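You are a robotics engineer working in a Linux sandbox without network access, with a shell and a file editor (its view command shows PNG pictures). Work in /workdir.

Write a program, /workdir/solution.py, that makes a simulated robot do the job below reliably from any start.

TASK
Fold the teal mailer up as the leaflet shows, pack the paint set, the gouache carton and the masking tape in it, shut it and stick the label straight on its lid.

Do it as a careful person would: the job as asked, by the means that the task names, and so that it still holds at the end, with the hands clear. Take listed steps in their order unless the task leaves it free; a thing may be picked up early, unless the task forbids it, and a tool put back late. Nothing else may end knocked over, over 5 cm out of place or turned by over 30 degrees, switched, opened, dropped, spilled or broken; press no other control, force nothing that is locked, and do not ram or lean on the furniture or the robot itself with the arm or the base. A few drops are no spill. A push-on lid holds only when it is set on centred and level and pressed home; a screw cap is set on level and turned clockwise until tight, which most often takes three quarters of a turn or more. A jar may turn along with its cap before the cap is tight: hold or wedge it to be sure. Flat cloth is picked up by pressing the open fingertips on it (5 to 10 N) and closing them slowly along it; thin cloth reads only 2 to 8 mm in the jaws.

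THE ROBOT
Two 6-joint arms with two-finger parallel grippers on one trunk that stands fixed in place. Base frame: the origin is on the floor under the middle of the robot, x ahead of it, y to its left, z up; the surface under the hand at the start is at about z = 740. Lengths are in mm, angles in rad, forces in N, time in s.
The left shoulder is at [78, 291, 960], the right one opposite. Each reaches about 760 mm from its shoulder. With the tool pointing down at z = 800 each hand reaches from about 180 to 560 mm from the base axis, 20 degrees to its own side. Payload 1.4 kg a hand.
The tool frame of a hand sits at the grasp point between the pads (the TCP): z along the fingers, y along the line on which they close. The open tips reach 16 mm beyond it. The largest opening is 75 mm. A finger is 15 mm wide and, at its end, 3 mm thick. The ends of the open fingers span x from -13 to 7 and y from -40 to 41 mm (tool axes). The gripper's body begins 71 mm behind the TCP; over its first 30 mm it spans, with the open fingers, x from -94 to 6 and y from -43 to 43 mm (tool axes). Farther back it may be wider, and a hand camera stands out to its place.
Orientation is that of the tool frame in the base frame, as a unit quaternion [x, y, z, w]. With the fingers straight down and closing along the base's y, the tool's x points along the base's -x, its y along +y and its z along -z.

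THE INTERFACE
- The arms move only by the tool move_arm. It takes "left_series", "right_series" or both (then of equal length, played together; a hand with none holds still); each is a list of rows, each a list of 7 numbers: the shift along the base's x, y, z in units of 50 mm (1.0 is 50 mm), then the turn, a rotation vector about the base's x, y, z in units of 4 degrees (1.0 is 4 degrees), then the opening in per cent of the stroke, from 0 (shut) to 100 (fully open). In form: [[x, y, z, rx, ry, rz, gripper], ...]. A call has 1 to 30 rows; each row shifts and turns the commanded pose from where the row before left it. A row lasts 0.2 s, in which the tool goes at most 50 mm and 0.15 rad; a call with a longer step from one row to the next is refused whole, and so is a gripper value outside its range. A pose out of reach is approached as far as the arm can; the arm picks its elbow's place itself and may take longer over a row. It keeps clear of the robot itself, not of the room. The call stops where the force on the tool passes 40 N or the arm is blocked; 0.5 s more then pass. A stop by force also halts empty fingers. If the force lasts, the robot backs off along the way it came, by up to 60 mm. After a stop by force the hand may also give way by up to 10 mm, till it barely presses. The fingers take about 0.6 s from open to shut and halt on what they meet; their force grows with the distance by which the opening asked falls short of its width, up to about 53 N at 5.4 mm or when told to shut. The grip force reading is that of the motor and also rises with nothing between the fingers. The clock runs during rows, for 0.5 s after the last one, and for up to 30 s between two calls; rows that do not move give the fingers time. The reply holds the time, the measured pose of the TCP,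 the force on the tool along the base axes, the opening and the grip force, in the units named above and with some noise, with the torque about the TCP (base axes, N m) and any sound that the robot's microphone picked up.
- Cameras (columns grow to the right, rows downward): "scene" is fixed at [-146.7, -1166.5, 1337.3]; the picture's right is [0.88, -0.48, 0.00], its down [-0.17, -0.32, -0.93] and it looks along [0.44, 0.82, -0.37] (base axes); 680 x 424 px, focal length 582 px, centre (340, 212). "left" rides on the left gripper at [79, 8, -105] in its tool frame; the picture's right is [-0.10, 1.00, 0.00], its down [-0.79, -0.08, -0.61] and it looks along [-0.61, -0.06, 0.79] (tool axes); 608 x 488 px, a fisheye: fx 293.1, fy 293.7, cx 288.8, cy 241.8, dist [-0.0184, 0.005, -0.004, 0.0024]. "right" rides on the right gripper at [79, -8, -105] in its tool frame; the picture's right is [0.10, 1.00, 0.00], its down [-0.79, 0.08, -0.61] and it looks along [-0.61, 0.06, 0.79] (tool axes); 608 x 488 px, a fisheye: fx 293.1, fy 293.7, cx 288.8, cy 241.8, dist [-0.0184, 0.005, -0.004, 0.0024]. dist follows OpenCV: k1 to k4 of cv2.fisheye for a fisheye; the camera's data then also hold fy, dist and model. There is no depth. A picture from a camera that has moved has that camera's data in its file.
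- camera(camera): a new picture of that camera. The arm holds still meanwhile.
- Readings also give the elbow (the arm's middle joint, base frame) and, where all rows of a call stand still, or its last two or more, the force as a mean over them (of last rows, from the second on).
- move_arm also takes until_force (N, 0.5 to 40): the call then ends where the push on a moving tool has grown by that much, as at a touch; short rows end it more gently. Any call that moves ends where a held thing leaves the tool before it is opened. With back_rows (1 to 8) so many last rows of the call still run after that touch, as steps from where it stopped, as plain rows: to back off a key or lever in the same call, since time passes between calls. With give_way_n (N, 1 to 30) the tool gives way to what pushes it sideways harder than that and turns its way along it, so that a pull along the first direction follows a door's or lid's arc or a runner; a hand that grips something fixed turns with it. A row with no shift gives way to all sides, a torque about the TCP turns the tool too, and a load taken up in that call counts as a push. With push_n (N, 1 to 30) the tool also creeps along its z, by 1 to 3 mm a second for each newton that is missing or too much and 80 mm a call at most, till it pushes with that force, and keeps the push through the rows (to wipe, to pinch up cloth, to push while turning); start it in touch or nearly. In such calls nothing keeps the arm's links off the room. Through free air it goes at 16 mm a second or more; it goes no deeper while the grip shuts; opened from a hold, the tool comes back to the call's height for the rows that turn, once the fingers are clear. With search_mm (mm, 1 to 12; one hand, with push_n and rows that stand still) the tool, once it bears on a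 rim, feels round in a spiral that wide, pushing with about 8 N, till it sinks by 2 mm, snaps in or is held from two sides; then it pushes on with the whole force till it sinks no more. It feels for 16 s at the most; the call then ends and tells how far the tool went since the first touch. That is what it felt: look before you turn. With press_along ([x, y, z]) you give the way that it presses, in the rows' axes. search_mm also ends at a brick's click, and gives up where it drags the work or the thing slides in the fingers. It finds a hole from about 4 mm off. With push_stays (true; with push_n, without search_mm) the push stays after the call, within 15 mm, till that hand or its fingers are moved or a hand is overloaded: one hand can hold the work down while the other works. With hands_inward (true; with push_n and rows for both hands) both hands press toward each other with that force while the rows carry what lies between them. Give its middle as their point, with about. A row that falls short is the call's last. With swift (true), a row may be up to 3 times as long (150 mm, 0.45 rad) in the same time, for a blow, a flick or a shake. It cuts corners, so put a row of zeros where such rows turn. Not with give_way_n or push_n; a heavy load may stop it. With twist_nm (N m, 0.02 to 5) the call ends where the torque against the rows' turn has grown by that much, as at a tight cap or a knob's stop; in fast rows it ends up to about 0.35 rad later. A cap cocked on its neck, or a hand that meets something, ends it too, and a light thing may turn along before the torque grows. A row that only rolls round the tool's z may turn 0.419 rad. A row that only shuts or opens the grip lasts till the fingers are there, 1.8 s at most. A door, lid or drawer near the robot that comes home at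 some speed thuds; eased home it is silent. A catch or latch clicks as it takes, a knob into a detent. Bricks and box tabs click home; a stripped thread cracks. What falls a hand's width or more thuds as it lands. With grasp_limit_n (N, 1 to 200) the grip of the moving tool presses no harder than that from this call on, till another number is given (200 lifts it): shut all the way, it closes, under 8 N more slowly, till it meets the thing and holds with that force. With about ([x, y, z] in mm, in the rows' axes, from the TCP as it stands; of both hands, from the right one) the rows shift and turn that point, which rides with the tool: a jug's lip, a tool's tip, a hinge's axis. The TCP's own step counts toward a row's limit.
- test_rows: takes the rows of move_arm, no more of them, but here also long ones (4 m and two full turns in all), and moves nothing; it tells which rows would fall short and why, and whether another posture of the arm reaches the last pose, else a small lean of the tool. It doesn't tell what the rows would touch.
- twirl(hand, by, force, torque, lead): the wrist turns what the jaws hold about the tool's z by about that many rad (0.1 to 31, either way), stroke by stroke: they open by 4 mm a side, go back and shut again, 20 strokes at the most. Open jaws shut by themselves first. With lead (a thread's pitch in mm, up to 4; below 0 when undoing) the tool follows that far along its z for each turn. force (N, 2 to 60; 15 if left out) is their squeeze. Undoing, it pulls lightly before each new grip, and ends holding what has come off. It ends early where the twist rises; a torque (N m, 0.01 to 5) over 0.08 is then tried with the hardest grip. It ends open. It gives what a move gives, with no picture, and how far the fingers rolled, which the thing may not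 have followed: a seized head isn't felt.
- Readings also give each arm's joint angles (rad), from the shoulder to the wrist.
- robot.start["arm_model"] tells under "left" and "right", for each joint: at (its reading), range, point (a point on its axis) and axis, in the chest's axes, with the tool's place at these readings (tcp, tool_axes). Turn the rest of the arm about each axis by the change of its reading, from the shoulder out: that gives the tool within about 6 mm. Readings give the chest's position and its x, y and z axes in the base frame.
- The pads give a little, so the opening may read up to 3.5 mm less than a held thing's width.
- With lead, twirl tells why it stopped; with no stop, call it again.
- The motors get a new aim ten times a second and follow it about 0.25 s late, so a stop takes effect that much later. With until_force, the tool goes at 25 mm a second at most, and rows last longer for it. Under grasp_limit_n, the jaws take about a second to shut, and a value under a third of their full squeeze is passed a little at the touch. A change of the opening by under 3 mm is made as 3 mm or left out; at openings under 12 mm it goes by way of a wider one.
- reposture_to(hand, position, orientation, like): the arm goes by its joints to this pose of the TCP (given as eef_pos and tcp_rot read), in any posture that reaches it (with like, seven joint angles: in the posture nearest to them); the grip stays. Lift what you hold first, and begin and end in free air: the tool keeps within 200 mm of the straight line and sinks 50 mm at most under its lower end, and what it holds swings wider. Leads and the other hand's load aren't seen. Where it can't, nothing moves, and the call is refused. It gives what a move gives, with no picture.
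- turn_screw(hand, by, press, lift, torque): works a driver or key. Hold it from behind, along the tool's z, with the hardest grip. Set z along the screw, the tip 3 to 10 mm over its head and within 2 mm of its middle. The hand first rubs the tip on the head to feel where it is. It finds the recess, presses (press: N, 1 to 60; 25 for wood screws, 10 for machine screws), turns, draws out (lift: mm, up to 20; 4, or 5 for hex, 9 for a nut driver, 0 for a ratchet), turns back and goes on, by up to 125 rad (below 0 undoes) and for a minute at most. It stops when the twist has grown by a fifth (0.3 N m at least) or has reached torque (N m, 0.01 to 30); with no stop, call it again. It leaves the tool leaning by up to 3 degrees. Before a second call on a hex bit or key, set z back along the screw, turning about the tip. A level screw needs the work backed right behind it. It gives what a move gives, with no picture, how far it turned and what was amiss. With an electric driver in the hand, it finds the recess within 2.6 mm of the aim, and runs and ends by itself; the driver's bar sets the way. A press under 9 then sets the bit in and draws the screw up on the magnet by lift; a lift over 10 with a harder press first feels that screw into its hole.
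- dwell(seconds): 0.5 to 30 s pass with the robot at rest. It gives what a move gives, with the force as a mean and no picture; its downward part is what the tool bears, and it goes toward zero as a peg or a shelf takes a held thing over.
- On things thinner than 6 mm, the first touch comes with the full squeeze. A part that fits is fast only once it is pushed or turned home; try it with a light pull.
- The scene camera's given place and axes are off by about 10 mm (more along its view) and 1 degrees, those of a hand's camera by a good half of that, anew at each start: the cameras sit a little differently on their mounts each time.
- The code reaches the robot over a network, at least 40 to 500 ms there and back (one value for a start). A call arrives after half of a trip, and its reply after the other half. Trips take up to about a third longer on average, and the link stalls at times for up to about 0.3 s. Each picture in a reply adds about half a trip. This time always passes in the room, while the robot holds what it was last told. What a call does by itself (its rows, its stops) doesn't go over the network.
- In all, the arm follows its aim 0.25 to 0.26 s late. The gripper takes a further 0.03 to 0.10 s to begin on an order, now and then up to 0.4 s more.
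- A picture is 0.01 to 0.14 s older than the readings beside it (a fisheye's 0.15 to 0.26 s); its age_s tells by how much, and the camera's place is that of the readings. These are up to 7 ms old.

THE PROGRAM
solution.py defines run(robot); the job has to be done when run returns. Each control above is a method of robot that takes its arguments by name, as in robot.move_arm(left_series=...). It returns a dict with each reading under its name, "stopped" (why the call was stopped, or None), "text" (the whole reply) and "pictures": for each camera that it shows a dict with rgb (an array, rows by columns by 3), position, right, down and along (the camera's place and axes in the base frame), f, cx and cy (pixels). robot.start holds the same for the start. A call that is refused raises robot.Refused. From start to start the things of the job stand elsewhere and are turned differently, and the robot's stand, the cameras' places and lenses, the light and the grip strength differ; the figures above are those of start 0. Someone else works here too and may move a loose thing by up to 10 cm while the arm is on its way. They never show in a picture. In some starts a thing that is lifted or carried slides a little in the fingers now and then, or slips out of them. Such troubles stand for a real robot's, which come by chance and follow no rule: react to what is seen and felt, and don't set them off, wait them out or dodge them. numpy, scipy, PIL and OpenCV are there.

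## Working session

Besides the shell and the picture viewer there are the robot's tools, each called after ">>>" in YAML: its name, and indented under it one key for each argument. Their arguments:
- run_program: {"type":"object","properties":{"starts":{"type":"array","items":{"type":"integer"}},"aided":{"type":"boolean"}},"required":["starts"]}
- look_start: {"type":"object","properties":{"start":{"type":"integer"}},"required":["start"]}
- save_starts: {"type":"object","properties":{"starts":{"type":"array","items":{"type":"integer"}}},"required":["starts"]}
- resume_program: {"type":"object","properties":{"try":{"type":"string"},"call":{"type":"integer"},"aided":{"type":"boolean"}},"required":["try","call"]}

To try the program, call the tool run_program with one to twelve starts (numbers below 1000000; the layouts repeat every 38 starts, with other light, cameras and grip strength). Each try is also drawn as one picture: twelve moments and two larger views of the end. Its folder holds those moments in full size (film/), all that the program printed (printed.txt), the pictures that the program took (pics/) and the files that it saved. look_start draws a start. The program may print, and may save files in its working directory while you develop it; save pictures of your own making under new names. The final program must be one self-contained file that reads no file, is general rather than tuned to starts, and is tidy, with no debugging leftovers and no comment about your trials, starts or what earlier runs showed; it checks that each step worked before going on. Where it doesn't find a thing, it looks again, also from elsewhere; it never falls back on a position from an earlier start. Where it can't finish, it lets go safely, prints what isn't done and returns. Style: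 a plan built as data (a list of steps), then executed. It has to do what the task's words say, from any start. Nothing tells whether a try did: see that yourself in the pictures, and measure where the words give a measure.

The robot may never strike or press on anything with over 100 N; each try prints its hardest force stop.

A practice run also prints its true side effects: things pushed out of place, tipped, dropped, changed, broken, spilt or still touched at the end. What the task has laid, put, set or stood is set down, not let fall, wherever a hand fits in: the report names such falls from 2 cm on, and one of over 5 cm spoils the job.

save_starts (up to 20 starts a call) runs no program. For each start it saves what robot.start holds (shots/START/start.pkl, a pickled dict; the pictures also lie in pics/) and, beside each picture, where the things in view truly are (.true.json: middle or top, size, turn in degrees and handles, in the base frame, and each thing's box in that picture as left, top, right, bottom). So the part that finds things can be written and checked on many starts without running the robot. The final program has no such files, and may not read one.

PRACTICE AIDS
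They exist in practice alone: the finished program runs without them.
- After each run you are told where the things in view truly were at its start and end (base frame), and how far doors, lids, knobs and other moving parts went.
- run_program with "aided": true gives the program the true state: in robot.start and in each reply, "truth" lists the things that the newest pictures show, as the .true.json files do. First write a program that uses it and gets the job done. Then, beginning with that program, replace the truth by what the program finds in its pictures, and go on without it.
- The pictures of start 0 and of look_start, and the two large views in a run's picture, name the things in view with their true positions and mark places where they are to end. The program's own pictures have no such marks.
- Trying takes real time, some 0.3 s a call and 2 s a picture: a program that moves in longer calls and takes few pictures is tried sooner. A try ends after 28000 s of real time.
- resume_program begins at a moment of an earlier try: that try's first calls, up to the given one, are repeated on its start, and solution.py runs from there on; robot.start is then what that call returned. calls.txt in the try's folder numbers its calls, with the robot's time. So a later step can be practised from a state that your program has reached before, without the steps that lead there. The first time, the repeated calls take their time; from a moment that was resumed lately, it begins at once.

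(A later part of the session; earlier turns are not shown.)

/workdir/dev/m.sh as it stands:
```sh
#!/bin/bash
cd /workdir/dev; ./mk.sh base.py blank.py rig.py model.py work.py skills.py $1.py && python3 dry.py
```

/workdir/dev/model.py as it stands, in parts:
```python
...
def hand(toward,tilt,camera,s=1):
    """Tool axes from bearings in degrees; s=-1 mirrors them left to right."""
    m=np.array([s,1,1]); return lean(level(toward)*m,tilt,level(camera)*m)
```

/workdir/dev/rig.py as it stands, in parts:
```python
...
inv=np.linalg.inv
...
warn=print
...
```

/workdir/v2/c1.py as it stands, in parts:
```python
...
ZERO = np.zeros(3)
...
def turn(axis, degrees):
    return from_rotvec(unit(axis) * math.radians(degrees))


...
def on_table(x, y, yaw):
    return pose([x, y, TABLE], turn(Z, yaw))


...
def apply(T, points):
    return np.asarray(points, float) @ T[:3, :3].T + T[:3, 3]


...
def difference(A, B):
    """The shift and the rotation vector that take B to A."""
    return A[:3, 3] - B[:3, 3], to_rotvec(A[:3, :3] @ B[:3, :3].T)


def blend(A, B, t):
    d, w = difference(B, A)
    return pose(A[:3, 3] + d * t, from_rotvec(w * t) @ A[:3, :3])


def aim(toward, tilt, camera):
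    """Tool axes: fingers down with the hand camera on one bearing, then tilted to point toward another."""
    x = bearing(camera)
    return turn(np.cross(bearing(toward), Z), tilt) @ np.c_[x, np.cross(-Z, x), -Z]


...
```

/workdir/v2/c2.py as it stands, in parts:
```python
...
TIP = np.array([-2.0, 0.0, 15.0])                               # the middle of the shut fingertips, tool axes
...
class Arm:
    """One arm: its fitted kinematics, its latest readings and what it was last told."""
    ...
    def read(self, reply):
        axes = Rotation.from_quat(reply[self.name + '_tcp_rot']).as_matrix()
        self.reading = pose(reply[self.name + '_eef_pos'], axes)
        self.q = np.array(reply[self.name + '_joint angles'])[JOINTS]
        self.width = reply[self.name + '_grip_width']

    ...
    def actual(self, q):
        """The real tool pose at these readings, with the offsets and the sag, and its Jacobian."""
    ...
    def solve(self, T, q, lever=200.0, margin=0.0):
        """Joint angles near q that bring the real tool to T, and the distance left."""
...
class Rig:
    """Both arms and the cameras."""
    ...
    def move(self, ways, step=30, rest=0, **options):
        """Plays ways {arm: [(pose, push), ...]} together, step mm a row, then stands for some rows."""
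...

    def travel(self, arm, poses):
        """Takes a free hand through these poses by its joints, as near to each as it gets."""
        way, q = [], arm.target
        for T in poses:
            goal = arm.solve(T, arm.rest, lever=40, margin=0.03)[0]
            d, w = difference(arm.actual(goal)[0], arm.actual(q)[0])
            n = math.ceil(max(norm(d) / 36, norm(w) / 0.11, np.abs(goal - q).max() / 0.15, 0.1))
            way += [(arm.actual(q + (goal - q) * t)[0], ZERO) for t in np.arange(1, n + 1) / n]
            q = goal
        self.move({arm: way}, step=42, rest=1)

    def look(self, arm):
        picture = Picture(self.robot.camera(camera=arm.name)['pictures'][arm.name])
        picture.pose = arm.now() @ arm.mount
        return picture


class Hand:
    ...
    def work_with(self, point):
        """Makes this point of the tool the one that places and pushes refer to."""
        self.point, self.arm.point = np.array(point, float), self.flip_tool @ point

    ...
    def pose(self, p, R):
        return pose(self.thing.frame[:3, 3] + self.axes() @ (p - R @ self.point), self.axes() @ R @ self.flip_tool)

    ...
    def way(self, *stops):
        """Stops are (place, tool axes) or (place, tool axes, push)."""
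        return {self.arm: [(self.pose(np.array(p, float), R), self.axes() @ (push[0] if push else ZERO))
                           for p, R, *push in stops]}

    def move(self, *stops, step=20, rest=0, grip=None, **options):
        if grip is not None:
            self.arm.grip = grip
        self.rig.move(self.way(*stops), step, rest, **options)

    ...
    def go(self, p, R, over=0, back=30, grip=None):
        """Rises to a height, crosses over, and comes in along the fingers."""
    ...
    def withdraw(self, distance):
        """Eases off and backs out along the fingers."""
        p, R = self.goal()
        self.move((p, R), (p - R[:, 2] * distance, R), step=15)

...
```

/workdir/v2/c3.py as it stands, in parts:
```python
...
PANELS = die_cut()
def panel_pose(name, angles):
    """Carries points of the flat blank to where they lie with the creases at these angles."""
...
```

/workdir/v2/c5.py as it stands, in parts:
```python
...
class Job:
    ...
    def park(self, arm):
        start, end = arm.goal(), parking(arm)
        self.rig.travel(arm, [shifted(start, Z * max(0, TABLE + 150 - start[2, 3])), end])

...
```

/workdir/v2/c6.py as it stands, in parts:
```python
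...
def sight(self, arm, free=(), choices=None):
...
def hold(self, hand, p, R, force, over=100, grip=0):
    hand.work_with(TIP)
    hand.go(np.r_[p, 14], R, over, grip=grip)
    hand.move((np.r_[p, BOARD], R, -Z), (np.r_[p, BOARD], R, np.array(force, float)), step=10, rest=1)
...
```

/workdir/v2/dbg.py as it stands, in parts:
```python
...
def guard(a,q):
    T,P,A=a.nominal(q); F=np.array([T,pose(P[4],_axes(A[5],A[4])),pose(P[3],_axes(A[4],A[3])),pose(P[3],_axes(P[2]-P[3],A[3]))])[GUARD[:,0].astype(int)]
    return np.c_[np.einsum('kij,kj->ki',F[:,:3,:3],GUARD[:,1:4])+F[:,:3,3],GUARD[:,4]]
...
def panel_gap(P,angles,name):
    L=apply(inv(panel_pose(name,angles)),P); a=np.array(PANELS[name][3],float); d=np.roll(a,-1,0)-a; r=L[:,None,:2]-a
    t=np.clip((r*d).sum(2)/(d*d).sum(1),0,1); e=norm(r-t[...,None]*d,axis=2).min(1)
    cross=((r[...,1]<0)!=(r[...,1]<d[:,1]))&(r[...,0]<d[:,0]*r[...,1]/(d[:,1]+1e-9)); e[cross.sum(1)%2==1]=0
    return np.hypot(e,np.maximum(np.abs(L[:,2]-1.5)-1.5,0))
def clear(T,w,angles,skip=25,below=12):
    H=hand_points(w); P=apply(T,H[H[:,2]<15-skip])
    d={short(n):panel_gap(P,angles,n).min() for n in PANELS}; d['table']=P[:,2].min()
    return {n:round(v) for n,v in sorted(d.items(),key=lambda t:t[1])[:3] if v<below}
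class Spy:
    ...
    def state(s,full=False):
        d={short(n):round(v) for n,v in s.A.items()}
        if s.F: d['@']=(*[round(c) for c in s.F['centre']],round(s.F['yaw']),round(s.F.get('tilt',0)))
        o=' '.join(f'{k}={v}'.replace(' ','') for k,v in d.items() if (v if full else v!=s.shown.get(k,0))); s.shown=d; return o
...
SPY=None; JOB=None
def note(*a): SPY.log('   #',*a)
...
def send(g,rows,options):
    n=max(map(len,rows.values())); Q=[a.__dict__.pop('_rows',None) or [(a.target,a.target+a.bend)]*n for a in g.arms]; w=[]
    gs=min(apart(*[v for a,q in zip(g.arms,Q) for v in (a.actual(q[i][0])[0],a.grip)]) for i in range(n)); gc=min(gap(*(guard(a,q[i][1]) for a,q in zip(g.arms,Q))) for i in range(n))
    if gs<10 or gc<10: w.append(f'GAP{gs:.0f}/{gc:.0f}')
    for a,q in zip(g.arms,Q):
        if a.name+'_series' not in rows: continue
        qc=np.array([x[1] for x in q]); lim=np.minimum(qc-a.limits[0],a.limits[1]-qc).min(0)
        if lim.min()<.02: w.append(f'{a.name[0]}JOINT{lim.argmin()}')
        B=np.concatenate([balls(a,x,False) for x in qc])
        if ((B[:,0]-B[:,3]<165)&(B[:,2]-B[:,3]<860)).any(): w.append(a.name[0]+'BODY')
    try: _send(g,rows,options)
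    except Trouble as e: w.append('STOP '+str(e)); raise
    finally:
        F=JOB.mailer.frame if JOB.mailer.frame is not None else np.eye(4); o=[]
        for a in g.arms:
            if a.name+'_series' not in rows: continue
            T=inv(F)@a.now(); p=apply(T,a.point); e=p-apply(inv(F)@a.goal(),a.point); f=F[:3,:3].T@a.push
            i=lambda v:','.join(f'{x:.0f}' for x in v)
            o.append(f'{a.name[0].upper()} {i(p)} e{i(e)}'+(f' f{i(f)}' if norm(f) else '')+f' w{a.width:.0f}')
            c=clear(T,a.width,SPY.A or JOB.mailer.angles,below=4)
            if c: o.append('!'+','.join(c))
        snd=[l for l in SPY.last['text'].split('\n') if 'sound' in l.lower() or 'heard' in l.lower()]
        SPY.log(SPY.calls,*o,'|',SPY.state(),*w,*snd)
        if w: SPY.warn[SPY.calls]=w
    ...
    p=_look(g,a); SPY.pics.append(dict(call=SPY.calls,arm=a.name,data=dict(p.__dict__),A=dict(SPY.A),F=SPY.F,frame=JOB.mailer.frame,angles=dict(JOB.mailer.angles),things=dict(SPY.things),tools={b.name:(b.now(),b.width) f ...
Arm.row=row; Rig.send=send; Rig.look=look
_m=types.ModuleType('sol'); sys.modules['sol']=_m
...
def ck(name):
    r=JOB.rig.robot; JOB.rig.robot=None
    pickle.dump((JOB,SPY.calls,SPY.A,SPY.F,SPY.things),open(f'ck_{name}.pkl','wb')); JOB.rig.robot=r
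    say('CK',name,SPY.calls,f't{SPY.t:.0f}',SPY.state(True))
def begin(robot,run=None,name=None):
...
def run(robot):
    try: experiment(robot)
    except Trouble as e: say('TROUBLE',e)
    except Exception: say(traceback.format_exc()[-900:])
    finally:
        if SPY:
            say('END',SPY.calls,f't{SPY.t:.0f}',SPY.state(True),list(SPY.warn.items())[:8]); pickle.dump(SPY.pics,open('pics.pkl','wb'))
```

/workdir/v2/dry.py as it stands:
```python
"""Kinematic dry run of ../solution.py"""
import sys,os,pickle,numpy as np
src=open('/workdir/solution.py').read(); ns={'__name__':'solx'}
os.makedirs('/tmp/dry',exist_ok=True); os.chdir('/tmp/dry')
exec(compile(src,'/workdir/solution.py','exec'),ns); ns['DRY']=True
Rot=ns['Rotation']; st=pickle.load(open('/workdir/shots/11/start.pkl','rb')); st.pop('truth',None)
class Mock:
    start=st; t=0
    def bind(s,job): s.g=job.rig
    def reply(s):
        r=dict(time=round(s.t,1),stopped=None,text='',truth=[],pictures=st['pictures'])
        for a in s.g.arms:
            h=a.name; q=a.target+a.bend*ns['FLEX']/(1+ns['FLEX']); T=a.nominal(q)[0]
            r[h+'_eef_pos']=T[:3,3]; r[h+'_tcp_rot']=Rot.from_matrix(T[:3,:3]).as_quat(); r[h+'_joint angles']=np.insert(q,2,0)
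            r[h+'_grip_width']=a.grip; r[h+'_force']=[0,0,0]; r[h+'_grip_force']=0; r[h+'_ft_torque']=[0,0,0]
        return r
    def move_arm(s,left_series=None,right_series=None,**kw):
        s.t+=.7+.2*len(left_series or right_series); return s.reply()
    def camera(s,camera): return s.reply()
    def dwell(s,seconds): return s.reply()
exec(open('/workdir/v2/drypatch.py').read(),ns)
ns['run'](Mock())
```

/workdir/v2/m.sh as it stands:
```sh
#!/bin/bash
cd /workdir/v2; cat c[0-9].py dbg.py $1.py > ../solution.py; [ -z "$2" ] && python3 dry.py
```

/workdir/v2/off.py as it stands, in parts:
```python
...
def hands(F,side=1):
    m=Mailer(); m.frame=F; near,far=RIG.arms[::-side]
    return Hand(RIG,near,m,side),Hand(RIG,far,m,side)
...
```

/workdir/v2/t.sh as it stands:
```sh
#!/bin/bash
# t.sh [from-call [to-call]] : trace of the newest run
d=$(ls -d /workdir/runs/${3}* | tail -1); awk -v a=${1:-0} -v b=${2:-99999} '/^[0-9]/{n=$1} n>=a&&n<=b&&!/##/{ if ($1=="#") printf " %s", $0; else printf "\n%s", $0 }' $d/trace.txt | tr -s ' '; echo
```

View /tmp/m.png

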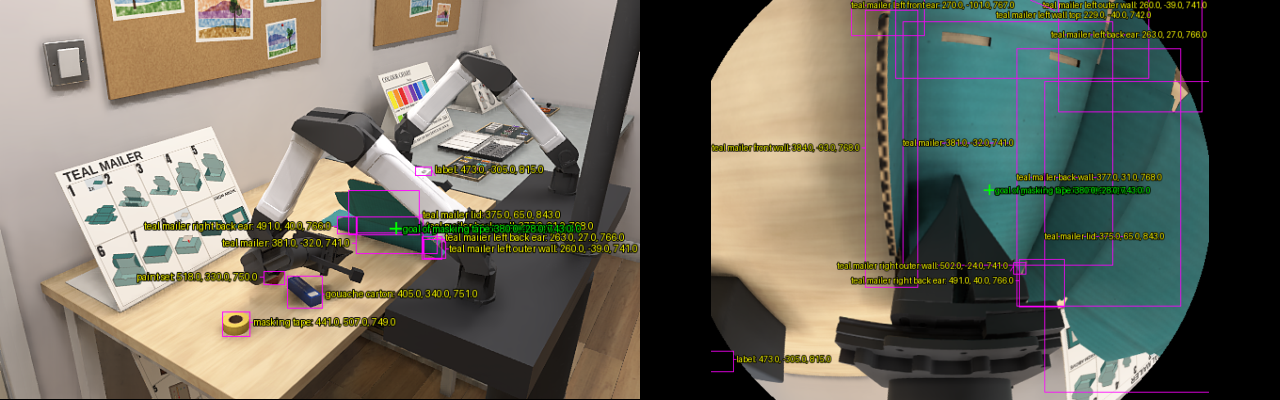

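```bash
cd /workdir/v2; cat >> c6.py <<'E'


def lean(inward, forward):
    """Tool axes with the camera to the front, pointing toward -x and toward +y by these angles."""
    return turn(Y, inward) @ aim(90, forward, 270)


def spot(name, angles, r, along):
    """A point r from a panel's crease on its outer face, the face's normal and the way up the panel."""
    _, point, out, _ = PANELS[name]
    P, out = panel_pose(name, angles), np.r_[out, 0]
    return apply(P, np.r_[point, 0] + out * r + np.abs(np.cross(out, Z)) * along), P[:3, 2], P[:3, :3] @ out
E
cat > x11.py <<'E'
def slide(j,hand,end):
    m=j.mailer; hand.work_with(TIP); p,n,up=spot('front',m.angles,34,-30); R=aim(90,90-m.angles['front'],180); p=p+n*1.5
    hand.go(p,R,230,back=45,grip=30); hand.move((p,R),grip=0,rest=4)
    start=m.frame; stops=[]
    for t in np.linspace(0,1,5)[1:]:
        m.frame=blend(start,end,t); stops+=hand.way((p,R,-Z))[hand.arm]
    j.rig.move({hand.arm:stops},step=12,rest=2)
    hand.move((p,R),grip=30,rest=3); hand.withdraw(60)
def ears(j,side):
    near,far=j.hands(side); A=j.mailer.angles
    j.hold(far,[-10,0],lean(-20,30),[0,0,-15])
    near.work_with(TIP)
    for name,y,R,r in (('front ear',-1,lean(25,0),36),('back ear',1,lean(45,30),36)):
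        def at(b,r=r):
            p,n,up=spot((name,1),{**A,(name,1):b},r,y*80); return p-n*(8 if y<0 else 10),R,n*1.5
        s=at(-20)[0]; near.go(s+[35,0,0],R,100,back=0,grip=0)
        near.move((s,R),*[at(b) for b in (0,30,60,90,120,140,152)],step=10,rest=2); note(SPY.state(True))
        near.move(*[at(b)[:2] for b in (152,120,90,65)],([150,y*20,60],R),step=14)
    far.withdraw(25); far.move(([-10,-10,110],lean(-20,30)),([-130,-40,130],lean(-20,30)))
def experiment(robot):
    j=begin(robot,'066','back'); h,L=j.hands(1); j.mailer.angles={'front':79,'back':77,'lid':-17}
    h.withdraw(110); j.park(h.arm)
    slide(j,L,on_table(390,30,-90)); ck('slid')
    L.go(np.array([-40,-60,170.]),aim(90,15,250),back=0); j.sight(L.arm,('front','back','lid')); ck('s')
    ears(j,1); ck('ears1'); ears(j,-1); ck('ears2')
E
./m.sh x11 | tail -3; grep '!\|GAP\|JOI\|BODY' /tmp/dry/trace.txt
```

```text
TROUBLE the left hand cannot reach [ 352. -106.  823.]
END 152 t12 @=(381,-32,741,3,0) []
```

```bash
cd /workdir/v2; sed -i "s/p,n,up=spot('front',m.angles,34,-30); R=aim(90,90-m.angles\['front'\],180)/p,n,up=spot('front',{'front':85},34,-30); R=aim(0,20,180)/" x11.py; ./m.sh x11 | tail -3; grep '!\|GAP\|JOI\|BODY' /tmp/dry/trace.txt
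```

```text
CK ears1 170 t66 @=(381,-32,741,3,0)
CK ears2 181 t100 @=(381,-32,741,3,0)
END 181 t100 @=(381,-32,741,3,0) []
```

>>> resume_program:
  try: "066_start11"
  call: 149
  aided: true

```text
start 11: the program ran to its end; ended at 408 s after 33 calls; force stops 0; side effects: pc mailer on the floor; picture: runs/067_start11/film.png
truly, at the start (base frame, mm): teal mailer middle [424.0, 25.0, 741.0], turned -67.0 degrees; paint set middle [518.0, 330.0, 750.0], turned 20.0 degrees; teal mailer inside top [428.0, 27.0, 743.0], turned -67.0 degrees; gouache carton middle [405.0, 340.0, 751.0], turned 161.0 degrees; masking tape middle [441.0, 507.0, 749.0], turned 161.0 degrees; label middle [473.0, -305.0, 815.0], turned -85.0 degrees; teal mailer left inner wall middle [353.0, 193.0, 741.0], turned to 0.0 degrees (shut 90.0, open 0.0); sienna watercolour pan middle [393.0, -558.0, 752.0], turned -91.0 degrees; teal mailer left wall top middle [365.0, 165.0, 741.0], turned to 0.0 degrees (shut 90.0, open 0.0); teal mailer left outer wall middle [377.0, 136.0, 741.0], turned to -0.0 degrees (shut 90.0, open 0.0); lime watercolour pan middle [457.0, -557.0, 752.0], turned -84.0 degrees; rose watercolour pan middle [393.0, -603.0, 752.0], turned -90.0 degrees; teal mailer left front ear middle [303.0, 98.0, 741.0], turned to -0.0 degrees (shut 90.0, open 0.0); label feeder middle [523.0, -301.0, 777.0], turned -85.0 degrees; teal mailer left back ear middle [455.0, 163.0, 741.0], turned to 0.0 degrees (shut 90.0, open 0.0); grey watercolour pan middle [457.0, -605.0, 752.0], turned -93.0 degrees
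truly, at the end (base frame, mm): paint set middle [518.0, 330.0, 750.0], turned 20.0 degrees; gouache carton middle [405.0, 340.0, 751.0], turned 161.0 degrees; masking tape middle [441.0, 507.0, 749.0], turned 161.0 degrees; label middle [473.0, -305.0, 815.0], turned -85.0 degrees; label feeder middle [523.0, -301.0, 777.0], turned -85.0 degrees; mailer leaflet middle [754.0, 402.0, 873.0], turned -89.0 degrees
truly, parts that move: teal mailer left inner wall turns from 90 (shut) to 0 (open) degrees: 0 at the start, 0 to 0 on the way, 0 at the end; teal mailer left wall top turns from 90 (shut) to 0 (open) degrees: 0 at the start, 0 to 1 on the way, 0.5 at the end; teal mailer left outer wall turns from 90 (shut) to 0 (open) degrees: -0 at the start, -1 to 0.7 on the way, -1 at the end; teal mailer left front ear turns from 90 (shut) to 0 (open) degrees: -0 at the start, -15.8 to 0.1 on the way, -2.8 at the end; teal mailer left back ear turns from 90 (shut) to 0 (open) degrees: 0 at the start, -36.1 to 0.1 on the way, -35.3 at the end; teal mailer tuck flap turns from 90 (shut) to 0 (open) degrees: 0 at the start, -46.7 to 10.7 on the way, 10.7 at the end; teal mailer left lid wing turns from 90 (shut) to 0 (open) degrees: 0.3 at the start, 0.2 to 23.9 on the way, 21.4 at the end; teal mailer lid turns from 90 (shut) to 0 (open) degrees: 0 at the start, -140 to 20.5 on the way, -76.3 at the end
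CK slid 158 t336 Ol=-1 FEl=-3 BEl=-35 FEr=-3 Wl=21 fr=78 ba=82 Or=-6 li=-76 BEr=-31 Wr=22 fl=11 @=(356,218,179,-41,71)
sight 0 [390.  30.] -90.0 {'fr': 79, 'ba': 77, 'li': -17} | Ol=-1 FEl=-3 BEl=-35 FEr=-3 Wl=21 fr=78 ba=82 Or=-6 li=-76 BEr=-31 Wr=22 fl=11 @=(624,509,3,43,1)
CK s 160 t341 Ol=-1 FEl=-3 BEl=-35 FEr=-3 Wl=21 fr=78 ba=82 Or=-6 li=-76 BEr=-31 Wr=22 fl=11 @=(624,509,3,43,1)
CK ears1 171 t375 Ol=-1 FEl=-3 BEl=-35 FEr=-3 Wl=21 fr=78 ba=82 Or=-6 li=-76 BEr=-31 Wr=22 fl=11 @=(624,509,3,43,1)
CK ears2 182 t408 Ol=-1 FEl=-3 BEl=-35 FEr=-3 Wl=21 fr=78 ba=82 Or=-6 li=-76 BEr=-31 Wr=22 fl=11 @=(624,509,3,43,1)
END 182 t408 Ol=-1 FEl=-3 BEl=-35 FEr=-3 Wl=21 fr=78 ba=82 Or=-6 li=-76 BEr=-31 Wr=22 fl=11 @=(624,509,3,43,1) []
```

```bash
cd /workdir/v2; ./t.sh 150; cat > f.sh <<'E'
#!/bin/bash
# the end views of the newest run -> /tmp/m.png
d=$(ls -d /workdir/runs/${1}* | tail -1); python3 -c "
import cv2
im=cv2.imread('$d/film.png'); cv2.imwrite('/tmp/m.png',im[600:])"
E
chmod +x f.sh; ./f.sh
```

```text
150 R -0,-53,110 e-0,-1,0 w0 | 
151 R -125,-293,207 e1,-3,2 w0 | 
152 L -41,-69,196 e1,-3,13 w30 | fr=78 ba=110 li=-21 fl=-2 @=(358,-131,741,17,0)
153 L -34,-107,124 e11,-48,47 w30 | BEl=-8 ba=139 li=-34 BEr=-8 fl=-31
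154 L -29,-134,112 e1,-74,76 w31 | BEl=-15 ba=144 li=-26 fl=-47 @=(359,-129,741,17,0)
155 L -32,-106,123 e-2,-47,87 w11 | BEl=-29 ba=149 li=-54 BEr=-29 fl=-18 @=(364,-132,741,14,0)
156 L -29,-152,41 e1,-92,5 f0,0,-1 w2 | Tl=1 Ol=1 BEl=-36 Wl=24 ba=117 li=-140 BEr=-36 Wr=24 fl=-1 @=(253,41,667,-90,90)
157 L -34,-88,34 e-4,-29,-1 w29 !fr | Tl=0 Ol=-1 BEl=-35 Wl=21 ba=82 Or=-6 li=-76 BEr=-31 Wr=22 fl=11 @=(190,48,620,-90,36)
158 L -46,-59,93 e4,0,2 w28 | @=(356,218,179,-41,71) heard: thud
159 L -40,-59,172 e-0,1,2 w28 | @=(624,509,3,43,1) heard: thud
161 L -16,-14,41 e3,1,2 w0 | 
162 L -9,2,14 e1,2,-0 w0 | 
163 L -6,2,11 e4,2,8 f0,0,-15 w0 | 
164 R 158,-82,19 e2,-1,-2 w0 | 
165 R 63,-49,27 e1,-13,-2 f-1,-1,-0 w0 | # Ol=-1 FEl=-3 BEl=-35 FEr=-3 Wl=21 fr=78 ba=82 Or=-6 li=-76 BEr=-31 Wr=22 fl=11 @=(624,509,3,43,1)
166 R 150,-19,60 e0,1,-0 w0 | 
167 R 157,83,19 e2,-1,-0 w0 | 
168 R 63,45,38 e-0,10,7 f-1,1,-0 w0 | # Ol=-1 FEl=-3 BEl=-35 FEr=-3 Wl=21 fr=78 ba=82 Or=-6 li=-76 BEr=-31 Wr=22 fl=11 @=(624,509,3,43,1)
169 R 152,21,60 e2,1,0 w0 | 
170 L -16,-9,24 e1,3,1 w0 | 
171 L -128,-38,132 e2,2,2 w0 | 
172 R 21,-15,38 e2,-0,-1 w0 | 
173 R 12,1,14 e2,1,-0 w0 | 
174 R 11,0,10 e1,0,7 f0,0,-15 w0 | 
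175 L -155,-77,20 e1,5,-1 w0 | 
176 L -62,-45,27 e1,-9,-2 f1,-1,-0 w0 | # Ol=-1 FEl=-3 BEl=-35 FEr=-3 Wl=21 fr=78 ba=82 Or=-6 li=-76 BEr=-31 Wr=22 fl=11 @=(624,509,3,43,1)
177 L -148,-17,61 e2,3,1 w0 | 
178 L -154,86,20 e1,2,1 w0 | 
179 L -62,47,36 e1,12,6 f1,1,-0 w0 | # Ol=-1 FEl=-3 BEl=-35 FEr=-3 Wl=21 fr=78 ba=82 Or=-6 li=-76 BEr=-31 Wr=22 fl=11 @=(624,509,3,43,1)
180 L -149,21,58 e1,1,-2 w0 | 
181 R 19,-11,24 e1,1,0 w0 | 
182 R 132,-37,130 e2,3,-0 w0 | 
```

View /tmp/m.png

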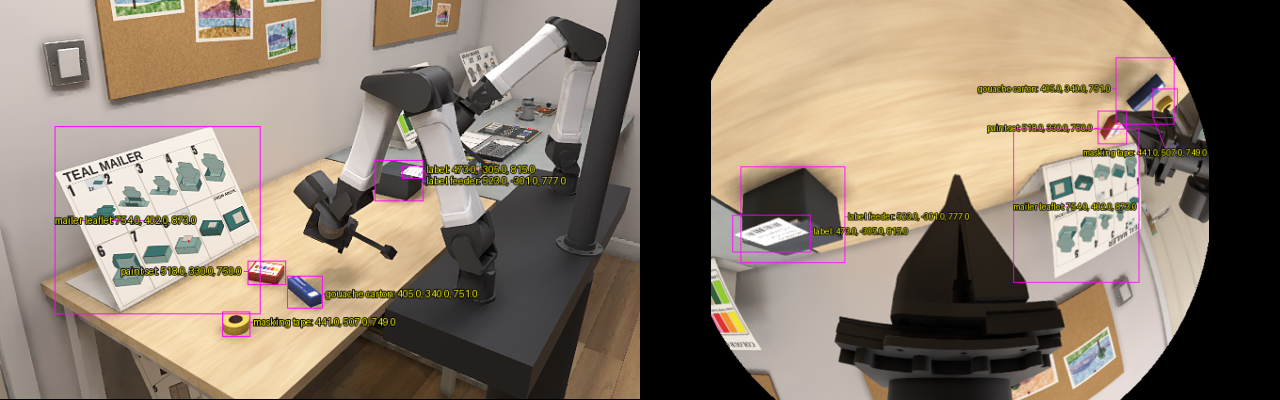

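```bash
cd /workdir/v2; python3 - <<'E'
s=open('dbg.py').read()
s=s.replace("""        if ((B[:,0]-B[:,3]<165)""","""        if 'DRY' in globals() and JOB.mailer.frame is not None:
            Fi=inv(JOB.mailer.frame); A=JOB.mailer.angles; hits={}
            for i,x in enumerate(q):
                T=Fi@a.actual(x[0])[0]
                for k,v in clear(T,a.grip,A,0 if TRAVEL else 35,12 if TRAVEL else 3).items(): hits[k]=min(hits.get(k,(99,)),(v,i))
                G=guard(a,x[0])[10:]; P=apply(Fi,G[:,:3]); v=min([(panel_gap(P,A,k)-G[:,3]).min() for k in PANELS]+[(P[:,2]-G[:,3]).min()])
                if v<10: hits['arm']=min(hits.get('arm',(99,)),(round(v),i))
            if hits: w.append(a.name[0]+'HIT '+' '.join(f'{k}:{v}@{i}' for k,(v,i) in hits.items()))
        if ((B[:,0]-B[:,3]<165)""")
s=s.replace("Arm.row=row;","""TRAVEL=False; _travel=Rig.travel
def travel(g,*a,**k):
    global TRAVEL
    TRAVEL=True
    try: _travel(g,*a,**k)
    finally: TRAVEL=False
Rig.travel=travel
Arm.row=row;""")
s=s.replace(",list(SPY.warn.items())[:8]",",list(SPY.warn)")
open('dbg.py','w').write(s)
E
./m.sh x11 | tail -1; grep '!\|GAP\|JOI\|BODY\|HIT' /tmp/dry/trace.txt | grep -v '##'
```

```text
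END 181 t100 @=(381,-32,741,3,0) [152]
152 L -42,-66,182 e0,0,0 w30 |  lHIT fl:1@16
```

```bash
cd /workdir/v2; python3 - <<'E'
s=open('c2.py').read()
old=s[s.index("    def travel("):s.index("    def look(")]
new='''    def travel(self, arm, poses):
        """Takes a free hand straight through these poses, turning it as its joints allow."""
        way, q = [], arm.target
        for T in poses:
            goal = arm.solve(T, arm.rest, lever=40, margin=0.03)[0]
            start = arm.actual(q)[0]
            d, w = difference(arm.actual(goal)[0], start)
            n = math.ceil(max(norm(d) / 36, norm(w) / 0.11, np.abs(goal - q).max() / 0.15, 0.1))
            for t in np.arange(1, n + 1) / n:
                between = q + (goal - q) * t
                straight = pose(start[:3, 3] + d * t, arm.actual(between)[0][:3, :3])
                way.append((arm.actual(arm.solve(straight, between, lever=40, margin=0.03)[0])[0], ZERO))
            q = goal
        self.move({arm: way}, step=42, rest=1)

'''
open('c2.py','w').write(s.replace(old,new))
E
sed -i 's/hand.go(p,R,230,back=45,grip=30)/hand.go(p,R,260,back=45,grip=30)/' x11.py;  ./m.sh x11 | tail -1; grep '!\|GAP\|JOI\|BODY\|HIT' /tmp/dry/trace.txt | grep -v '##'
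```

```text
END 181 t99 @=(381,-32,741,3,0) []
```

>>> resume_program:
  try: "066_start11"
  call: 149
  aided: true

```text
start 11: the program ran to its end; ended at 407 s after 33 calls; force stops 0; side effects: none; picture: runs/068_start11/film.png
truly, at the start (base frame, mm): teal mailer middle [424.0, 25.0, 741.0], turned -67.0 degrees; paint set middle [518.0, 330.0, 750.0], turned 20.0 degrees; teal mailer inside top [428.0, 27.0, 743.0], turned -67.0 degrees; gouache carton middle [405.0, 340.0, 751.0], turned 161.0 degrees; masking tape middle [441.0, 507.0, 749.0], turned 161.0 degrees; label middle [473.0, -305.0, 815.0], turned -85.0 degrees; teal mailer left inner wall middle [353.0, 193.0, 741.0], turned to 0.0 degrees (shut 90.0, open 0.0); sienna watercolour pan middle [393.0, -558.0, 752.0], turned -91.0 degrees; teal mailer left wall top middle [365.0, 165.0, 741.0], turned to 0.0 degrees (shut 90.0, open 0.0); teal mailer left outer wall middle [377.0, 136.0, 741.0], turned to -0.0 degrees (shut 90.0, open 0.0); lime watercolour pan middle [457.0, -557.0, 752.0], turned -84.0 degrees; rose watercolour pan middle [393.0, -603.0, 752.0], turned -90.0 degrees; teal mailer left front ear middle [303.0, 98.0, 741.0], turned to -0.0 degrees (shut 90.0, open 0.0); label feeder middle [523.0, -301.0, 777.0], turned -85.0 degrees; teal mailer left back ear middle [455.0, 163.0, 741.0], turned to 0.0 degrees (shut 90.0, open 0.0); grey watercolour pan middle [457.0, -605.0, 752.0], turned -93.0 degrees
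truly, at the end (base frame, mm): teal mailer middle [392.0, 28.0, 741.0], turned -89.0 degrees; paint set middle [518.0, 330.0, 750.0], turned 20.0 degrees; teal mailer inside top [396.0, 28.0, 743.0], turned -89.0 degrees; gouache carton middle [405.0, 340.0, 751.0], turned 161.0 degrees; masking tape middle [441.0, 507.0, 749.0], turned 161.0 degrees; label middle [473.0, -305.0, 815.0], turned -85.0 degrees; teal mailer left wall top middle [390.0, 179.0, 742.0], turned to 0.1 degrees (shut 90.0, open 0.0); teal mailer left inner wall middle [390.0, 210.0, 742.0], turned to 0.0 degrees (shut 90.0, open 0.0); teal mailer left outer wall middle [391.0, 149.0, 742.0], turned to 0.0 degrees (shut 90.0, open 0.0); teal mailer left back ear middle [439.0, 125.0, 776.0], turned to 73.6 degrees (shut 90.0, open 0.0); teal mailer left front ear middle [346.0, 121.0, 775.0], turned to 79.8 degrees (shut 90.0, open 0.0); teal mailer right front ear middle [349.0, -66.0, 775.0], turned to 81.9 degrees (shut 90.0, open 0.0); teal mailer left lid wing middle [515.0, 131.0, 828.0], turned to 0.2 degrees (shut 90.0, open 0.0); teal mailer right outer wall middle [394.0, -93.0, 742.0], turned to 0.2 degrees (shut 90.0, open 0.0); teal mailer right wall top middle [395.0, -124.0, 742.0], turned to 0.2 degrees (shut 90.0, open 0.0); teal mailer right back ear middle [442.0, -70.0, 776.0], turned to 71.3 degrees (shut 90.0, open 0.0)
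truly, parts that move: teal mailer left inner wall turns from 90 (shut) to 0 (open) degrees: 0 at the start, 0 to 0 on the way, 0 at the end; teal mailer left wall top turns from 90 (shut) to 0 (open) degrees: 0 at the start, 0 to 0.1 on the way, 0.1 at the end; teal mailer left outer wall turns from 90 (shut) to 0 (open) degrees: -0 at the start, -0 to -0 on the way, 0 at the end; teal mailer left front ear turns from 90 (shut) to 0 (open) degrees: -0 at the start, -2.8 to 154.1 on the way, 79.8 at the end; teal mailer left back ear turns from 90 (shut) to 0 (open) degrees: 0 at the start, -7.1 to 143.9 on the way, 73.6 at the end; teal mailer front wall turns from 90 (shut) to 0 (open) degrees: 78.6 at the start, 65.1 to 89.5 on the way, 66.4 at the end; teal mailer back wall turns from 90 (shut) to 0 (open) degrees: 77 at the start, 60.9 to 77 on the way, 60.9 at the end; teal mailer right outer wall turns from 90 (shut) to 0 (open) degrees: -0 at the start, -0 to 0.2 on the way, 0.2 at the end
CK slid 158 t335 FEl=-3 BEl=-7 FEr=-3 fr=79 ba=68 li=-18 BEr=-7 fl=-1 @=(390,27,741,-89,0)
sight 205 [391.1  27.2] -89.1 {'fr': 70, 'ba': 66, 'li': -13} | FEl=-3 BEl=-7 FEr=-3 fr=79 ba=68 li=-18 BEr=-7 fl=-1 @=(390,27,741,-89,0)
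CK s 160 t339 FEl=-3 BEl=-7 FEr=-3 fr=79 ba=68 li=-18 BEr=-7 fl=-1 @=(390,27,741,-89,0)
CK ears1 171 t374 FEl=-3 BEl=-7 FEr=82 fr=65 ba=62 li=-18 BEr=71 fl=-1 @=(391,27,741,-89,0)
CK ears2 182 t406 FEl=80 BEl=74 FEr=82 fr=66 ba=61 li=-18 BEr=71 fl=-1 @=(392,28,741,-89,0)
END 182 t406 FEl=80 BEl=74 FEr=82 fr=66 ba=61 li=-18 BEr=71 fl=-1 @=(392,28,741,-89,0) []
```

```bash
cd /workdir/v2; ./t.sh 150; ./f.sh
```

```text
150 R 0,-52,111 e0,-0,1 w0 | 
151 R -125,-293,207 e1,-2,2 w0 | 
152 L -49,-58,76 e-3,2,-2 w30 | 
153 L -48,-57,76 e-3,3,-2 w30 | 
154 L -30,-57,32 e-0,2,-3 w30 !fr | 
155 L -31,-57,33 e-1,3,-3 w2 !fr | fr=90 ba=75 @=(380,-34,741,4,0)
156 L -29,-56,34 e1,3,-1 f0,0,-1 w2 !fr | fr=89 ba=68 li=-18 @=(390,27,742,-89,0)
157 L -27,-56,37 e3,4,1 w30 | fr=79 @=(390,27,741,-89,0)
158 L -49,-58,93 e2,2,1 w30 | 
159 L -41,-59,169 e-1,1,-1 w30 | 
161 L -16,-14,41 e3,1,3 w0 | 
162 L -8,1,14 e2,1,0 w0 | 
163 L -4,4,14 e6,4,11 f0,0,-15 w0 | @=(391,27,741,-89,0)
164 R 157,-86,14 e1,-1,-2 w0 | 
165 R 63,-46,31 e0,-5,-1 f-1,-1,-0 w0 | FEr=157 fr=65 # FEl=-3 BEl=-7 FEr=157 fr=65 ba=68 li=-18 BEr=-7 fl=-1 @=(391,27,741,-89,0)
166 R 150,-19,60 e-0,1,-0 w0 | FEr=82
167 R 157,89,14 e2,2,1 w0 | 
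168 R 66,48,37 e2,6,3 f-1,1,-1 w0 | ba=62 BEr=138 # FEl=-3 BEl=-7 FEr=82 fr=65 ba=62 li=-18 BEr=138 fl=-1 @=(391,27,741,-89,0)
169 R 152,20,60 e1,0,0 w0 | BEr=71
170 L -17,-9,25 e0,3,1 w0 | 
171 L -128,-38,132 e2,2,2 w0 | 
172 R 20,-15,39 e1,0,1 w0 | 
173 R 11,1,16 e1,1,2 w0 | 
174 R 10,1,12 e0,1,9 f0,0,-15 w0 | @=(392,27,741,-89,0)
175 L -154,-80,16 e1,5,-0 w0 | 
176 L -63,-43,31 e-0,-2,-1 f1,-1,-0 w0 | FEl=154 fr=66 # FEl=154 BEl=-7 FEr=82 fr=66 ba=62 li=-18 BEr=71 fl=-1 @=(392,27,741,-89,0)
177 L -149,-18,62 e1,2,2 w0 | FEl=80
178 L -153,88,14 e1,1,1 w0 | 
179 L -61,51,38 e2,9,4 f1,1,-1 w0 | BEl=144 ba=61 # FEl=80 BEl=144 FEr=82 fr=66 ba=61 li=-18 BEr=71 fl=-1 @=(392,27,741,-89,0)
180 L -149,22,60 e1,2,0 w0 | BEl=74
181 R 19,-12,24 e2,0,0 w0 | @=(392,28,741,-89,0)
182 R 130,-38,131 e0,2,1 w0 | 
```

View /tmp/m.png

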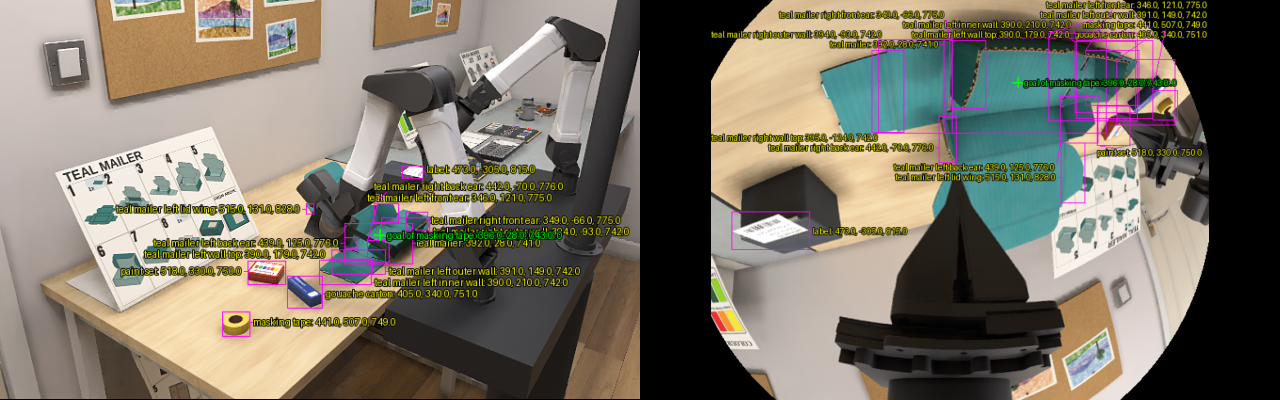

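```bash
cd /workdir; ls; ls v2; wc -l v2/*.py; cat v2/m.sh v2/t.sh v2/f.sh
```

```text
__pycache__
dev
pics
runs
shots
solution.py
start0
v2
c1.py
c2.py
c3.py
c4.py
c5.py
c6.py
dbg.py
dry.py
drypatch.py
f.sh
lib.py
m.sh
off.py
p.py
t.sh
x1.py
x10.py
x11.py
x2.py
x3.py
x4.py
x5.py
x6.py
x7.py
x8.py
x9.py
  142 v2/c1.py
  253 v2/c2.py
  180 v2/c3.py
   62 v2/c4.py
   55 v2/c5.py
  131 v2/c6.py
  139 v2/dbg.py
   22 v2/dry.py
    4 v2/drypatch.py
   14 v2/lib.py
   59 v2/off.py
    7 v2/p.py
    8 v2/x1.py
   19 v2/x10.py
   25 v2/x11.py
   11 v2/x2.py
   20 v2/x3.py
   23 v2/x4.py
   15 v2/x5.py
   10 v2/x6.py
    7 v2/x7.py
   20 v2/x8.py
   25 v2/x9.py
 1251 total
#!/bin/bash
cd /workdir/v2; cat c[0-9].py dbg.py $1.py > ../solution.py; [ -z "$2" ] && python3 dry.py
#!/bin/bash
# t.sh [from-call [to-call]] : trace of the newest run
d=$(ls -d /workdir/runs/${3}* | tail -1); awk -v a=${1:-0} -v b=${2:-99999} '/^[0-9]/{n=$1} n>=a&&n<=b&&!/##/{ if ($1=="#") printf " %s", $0; else printf "\n%s", $0 }' $d/trace.txt | tr -s ' '; echo
#!/bin/bash
# the end views of the newest run -> /tmp/m.png
d=$(ls -d /workdir/runs/${1}* | tail -1); python3 -c "
import cv2
im=cv2.imread('$d/film.png'); cv2.imwrite('/tmp/m.png',im[600:])"
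```

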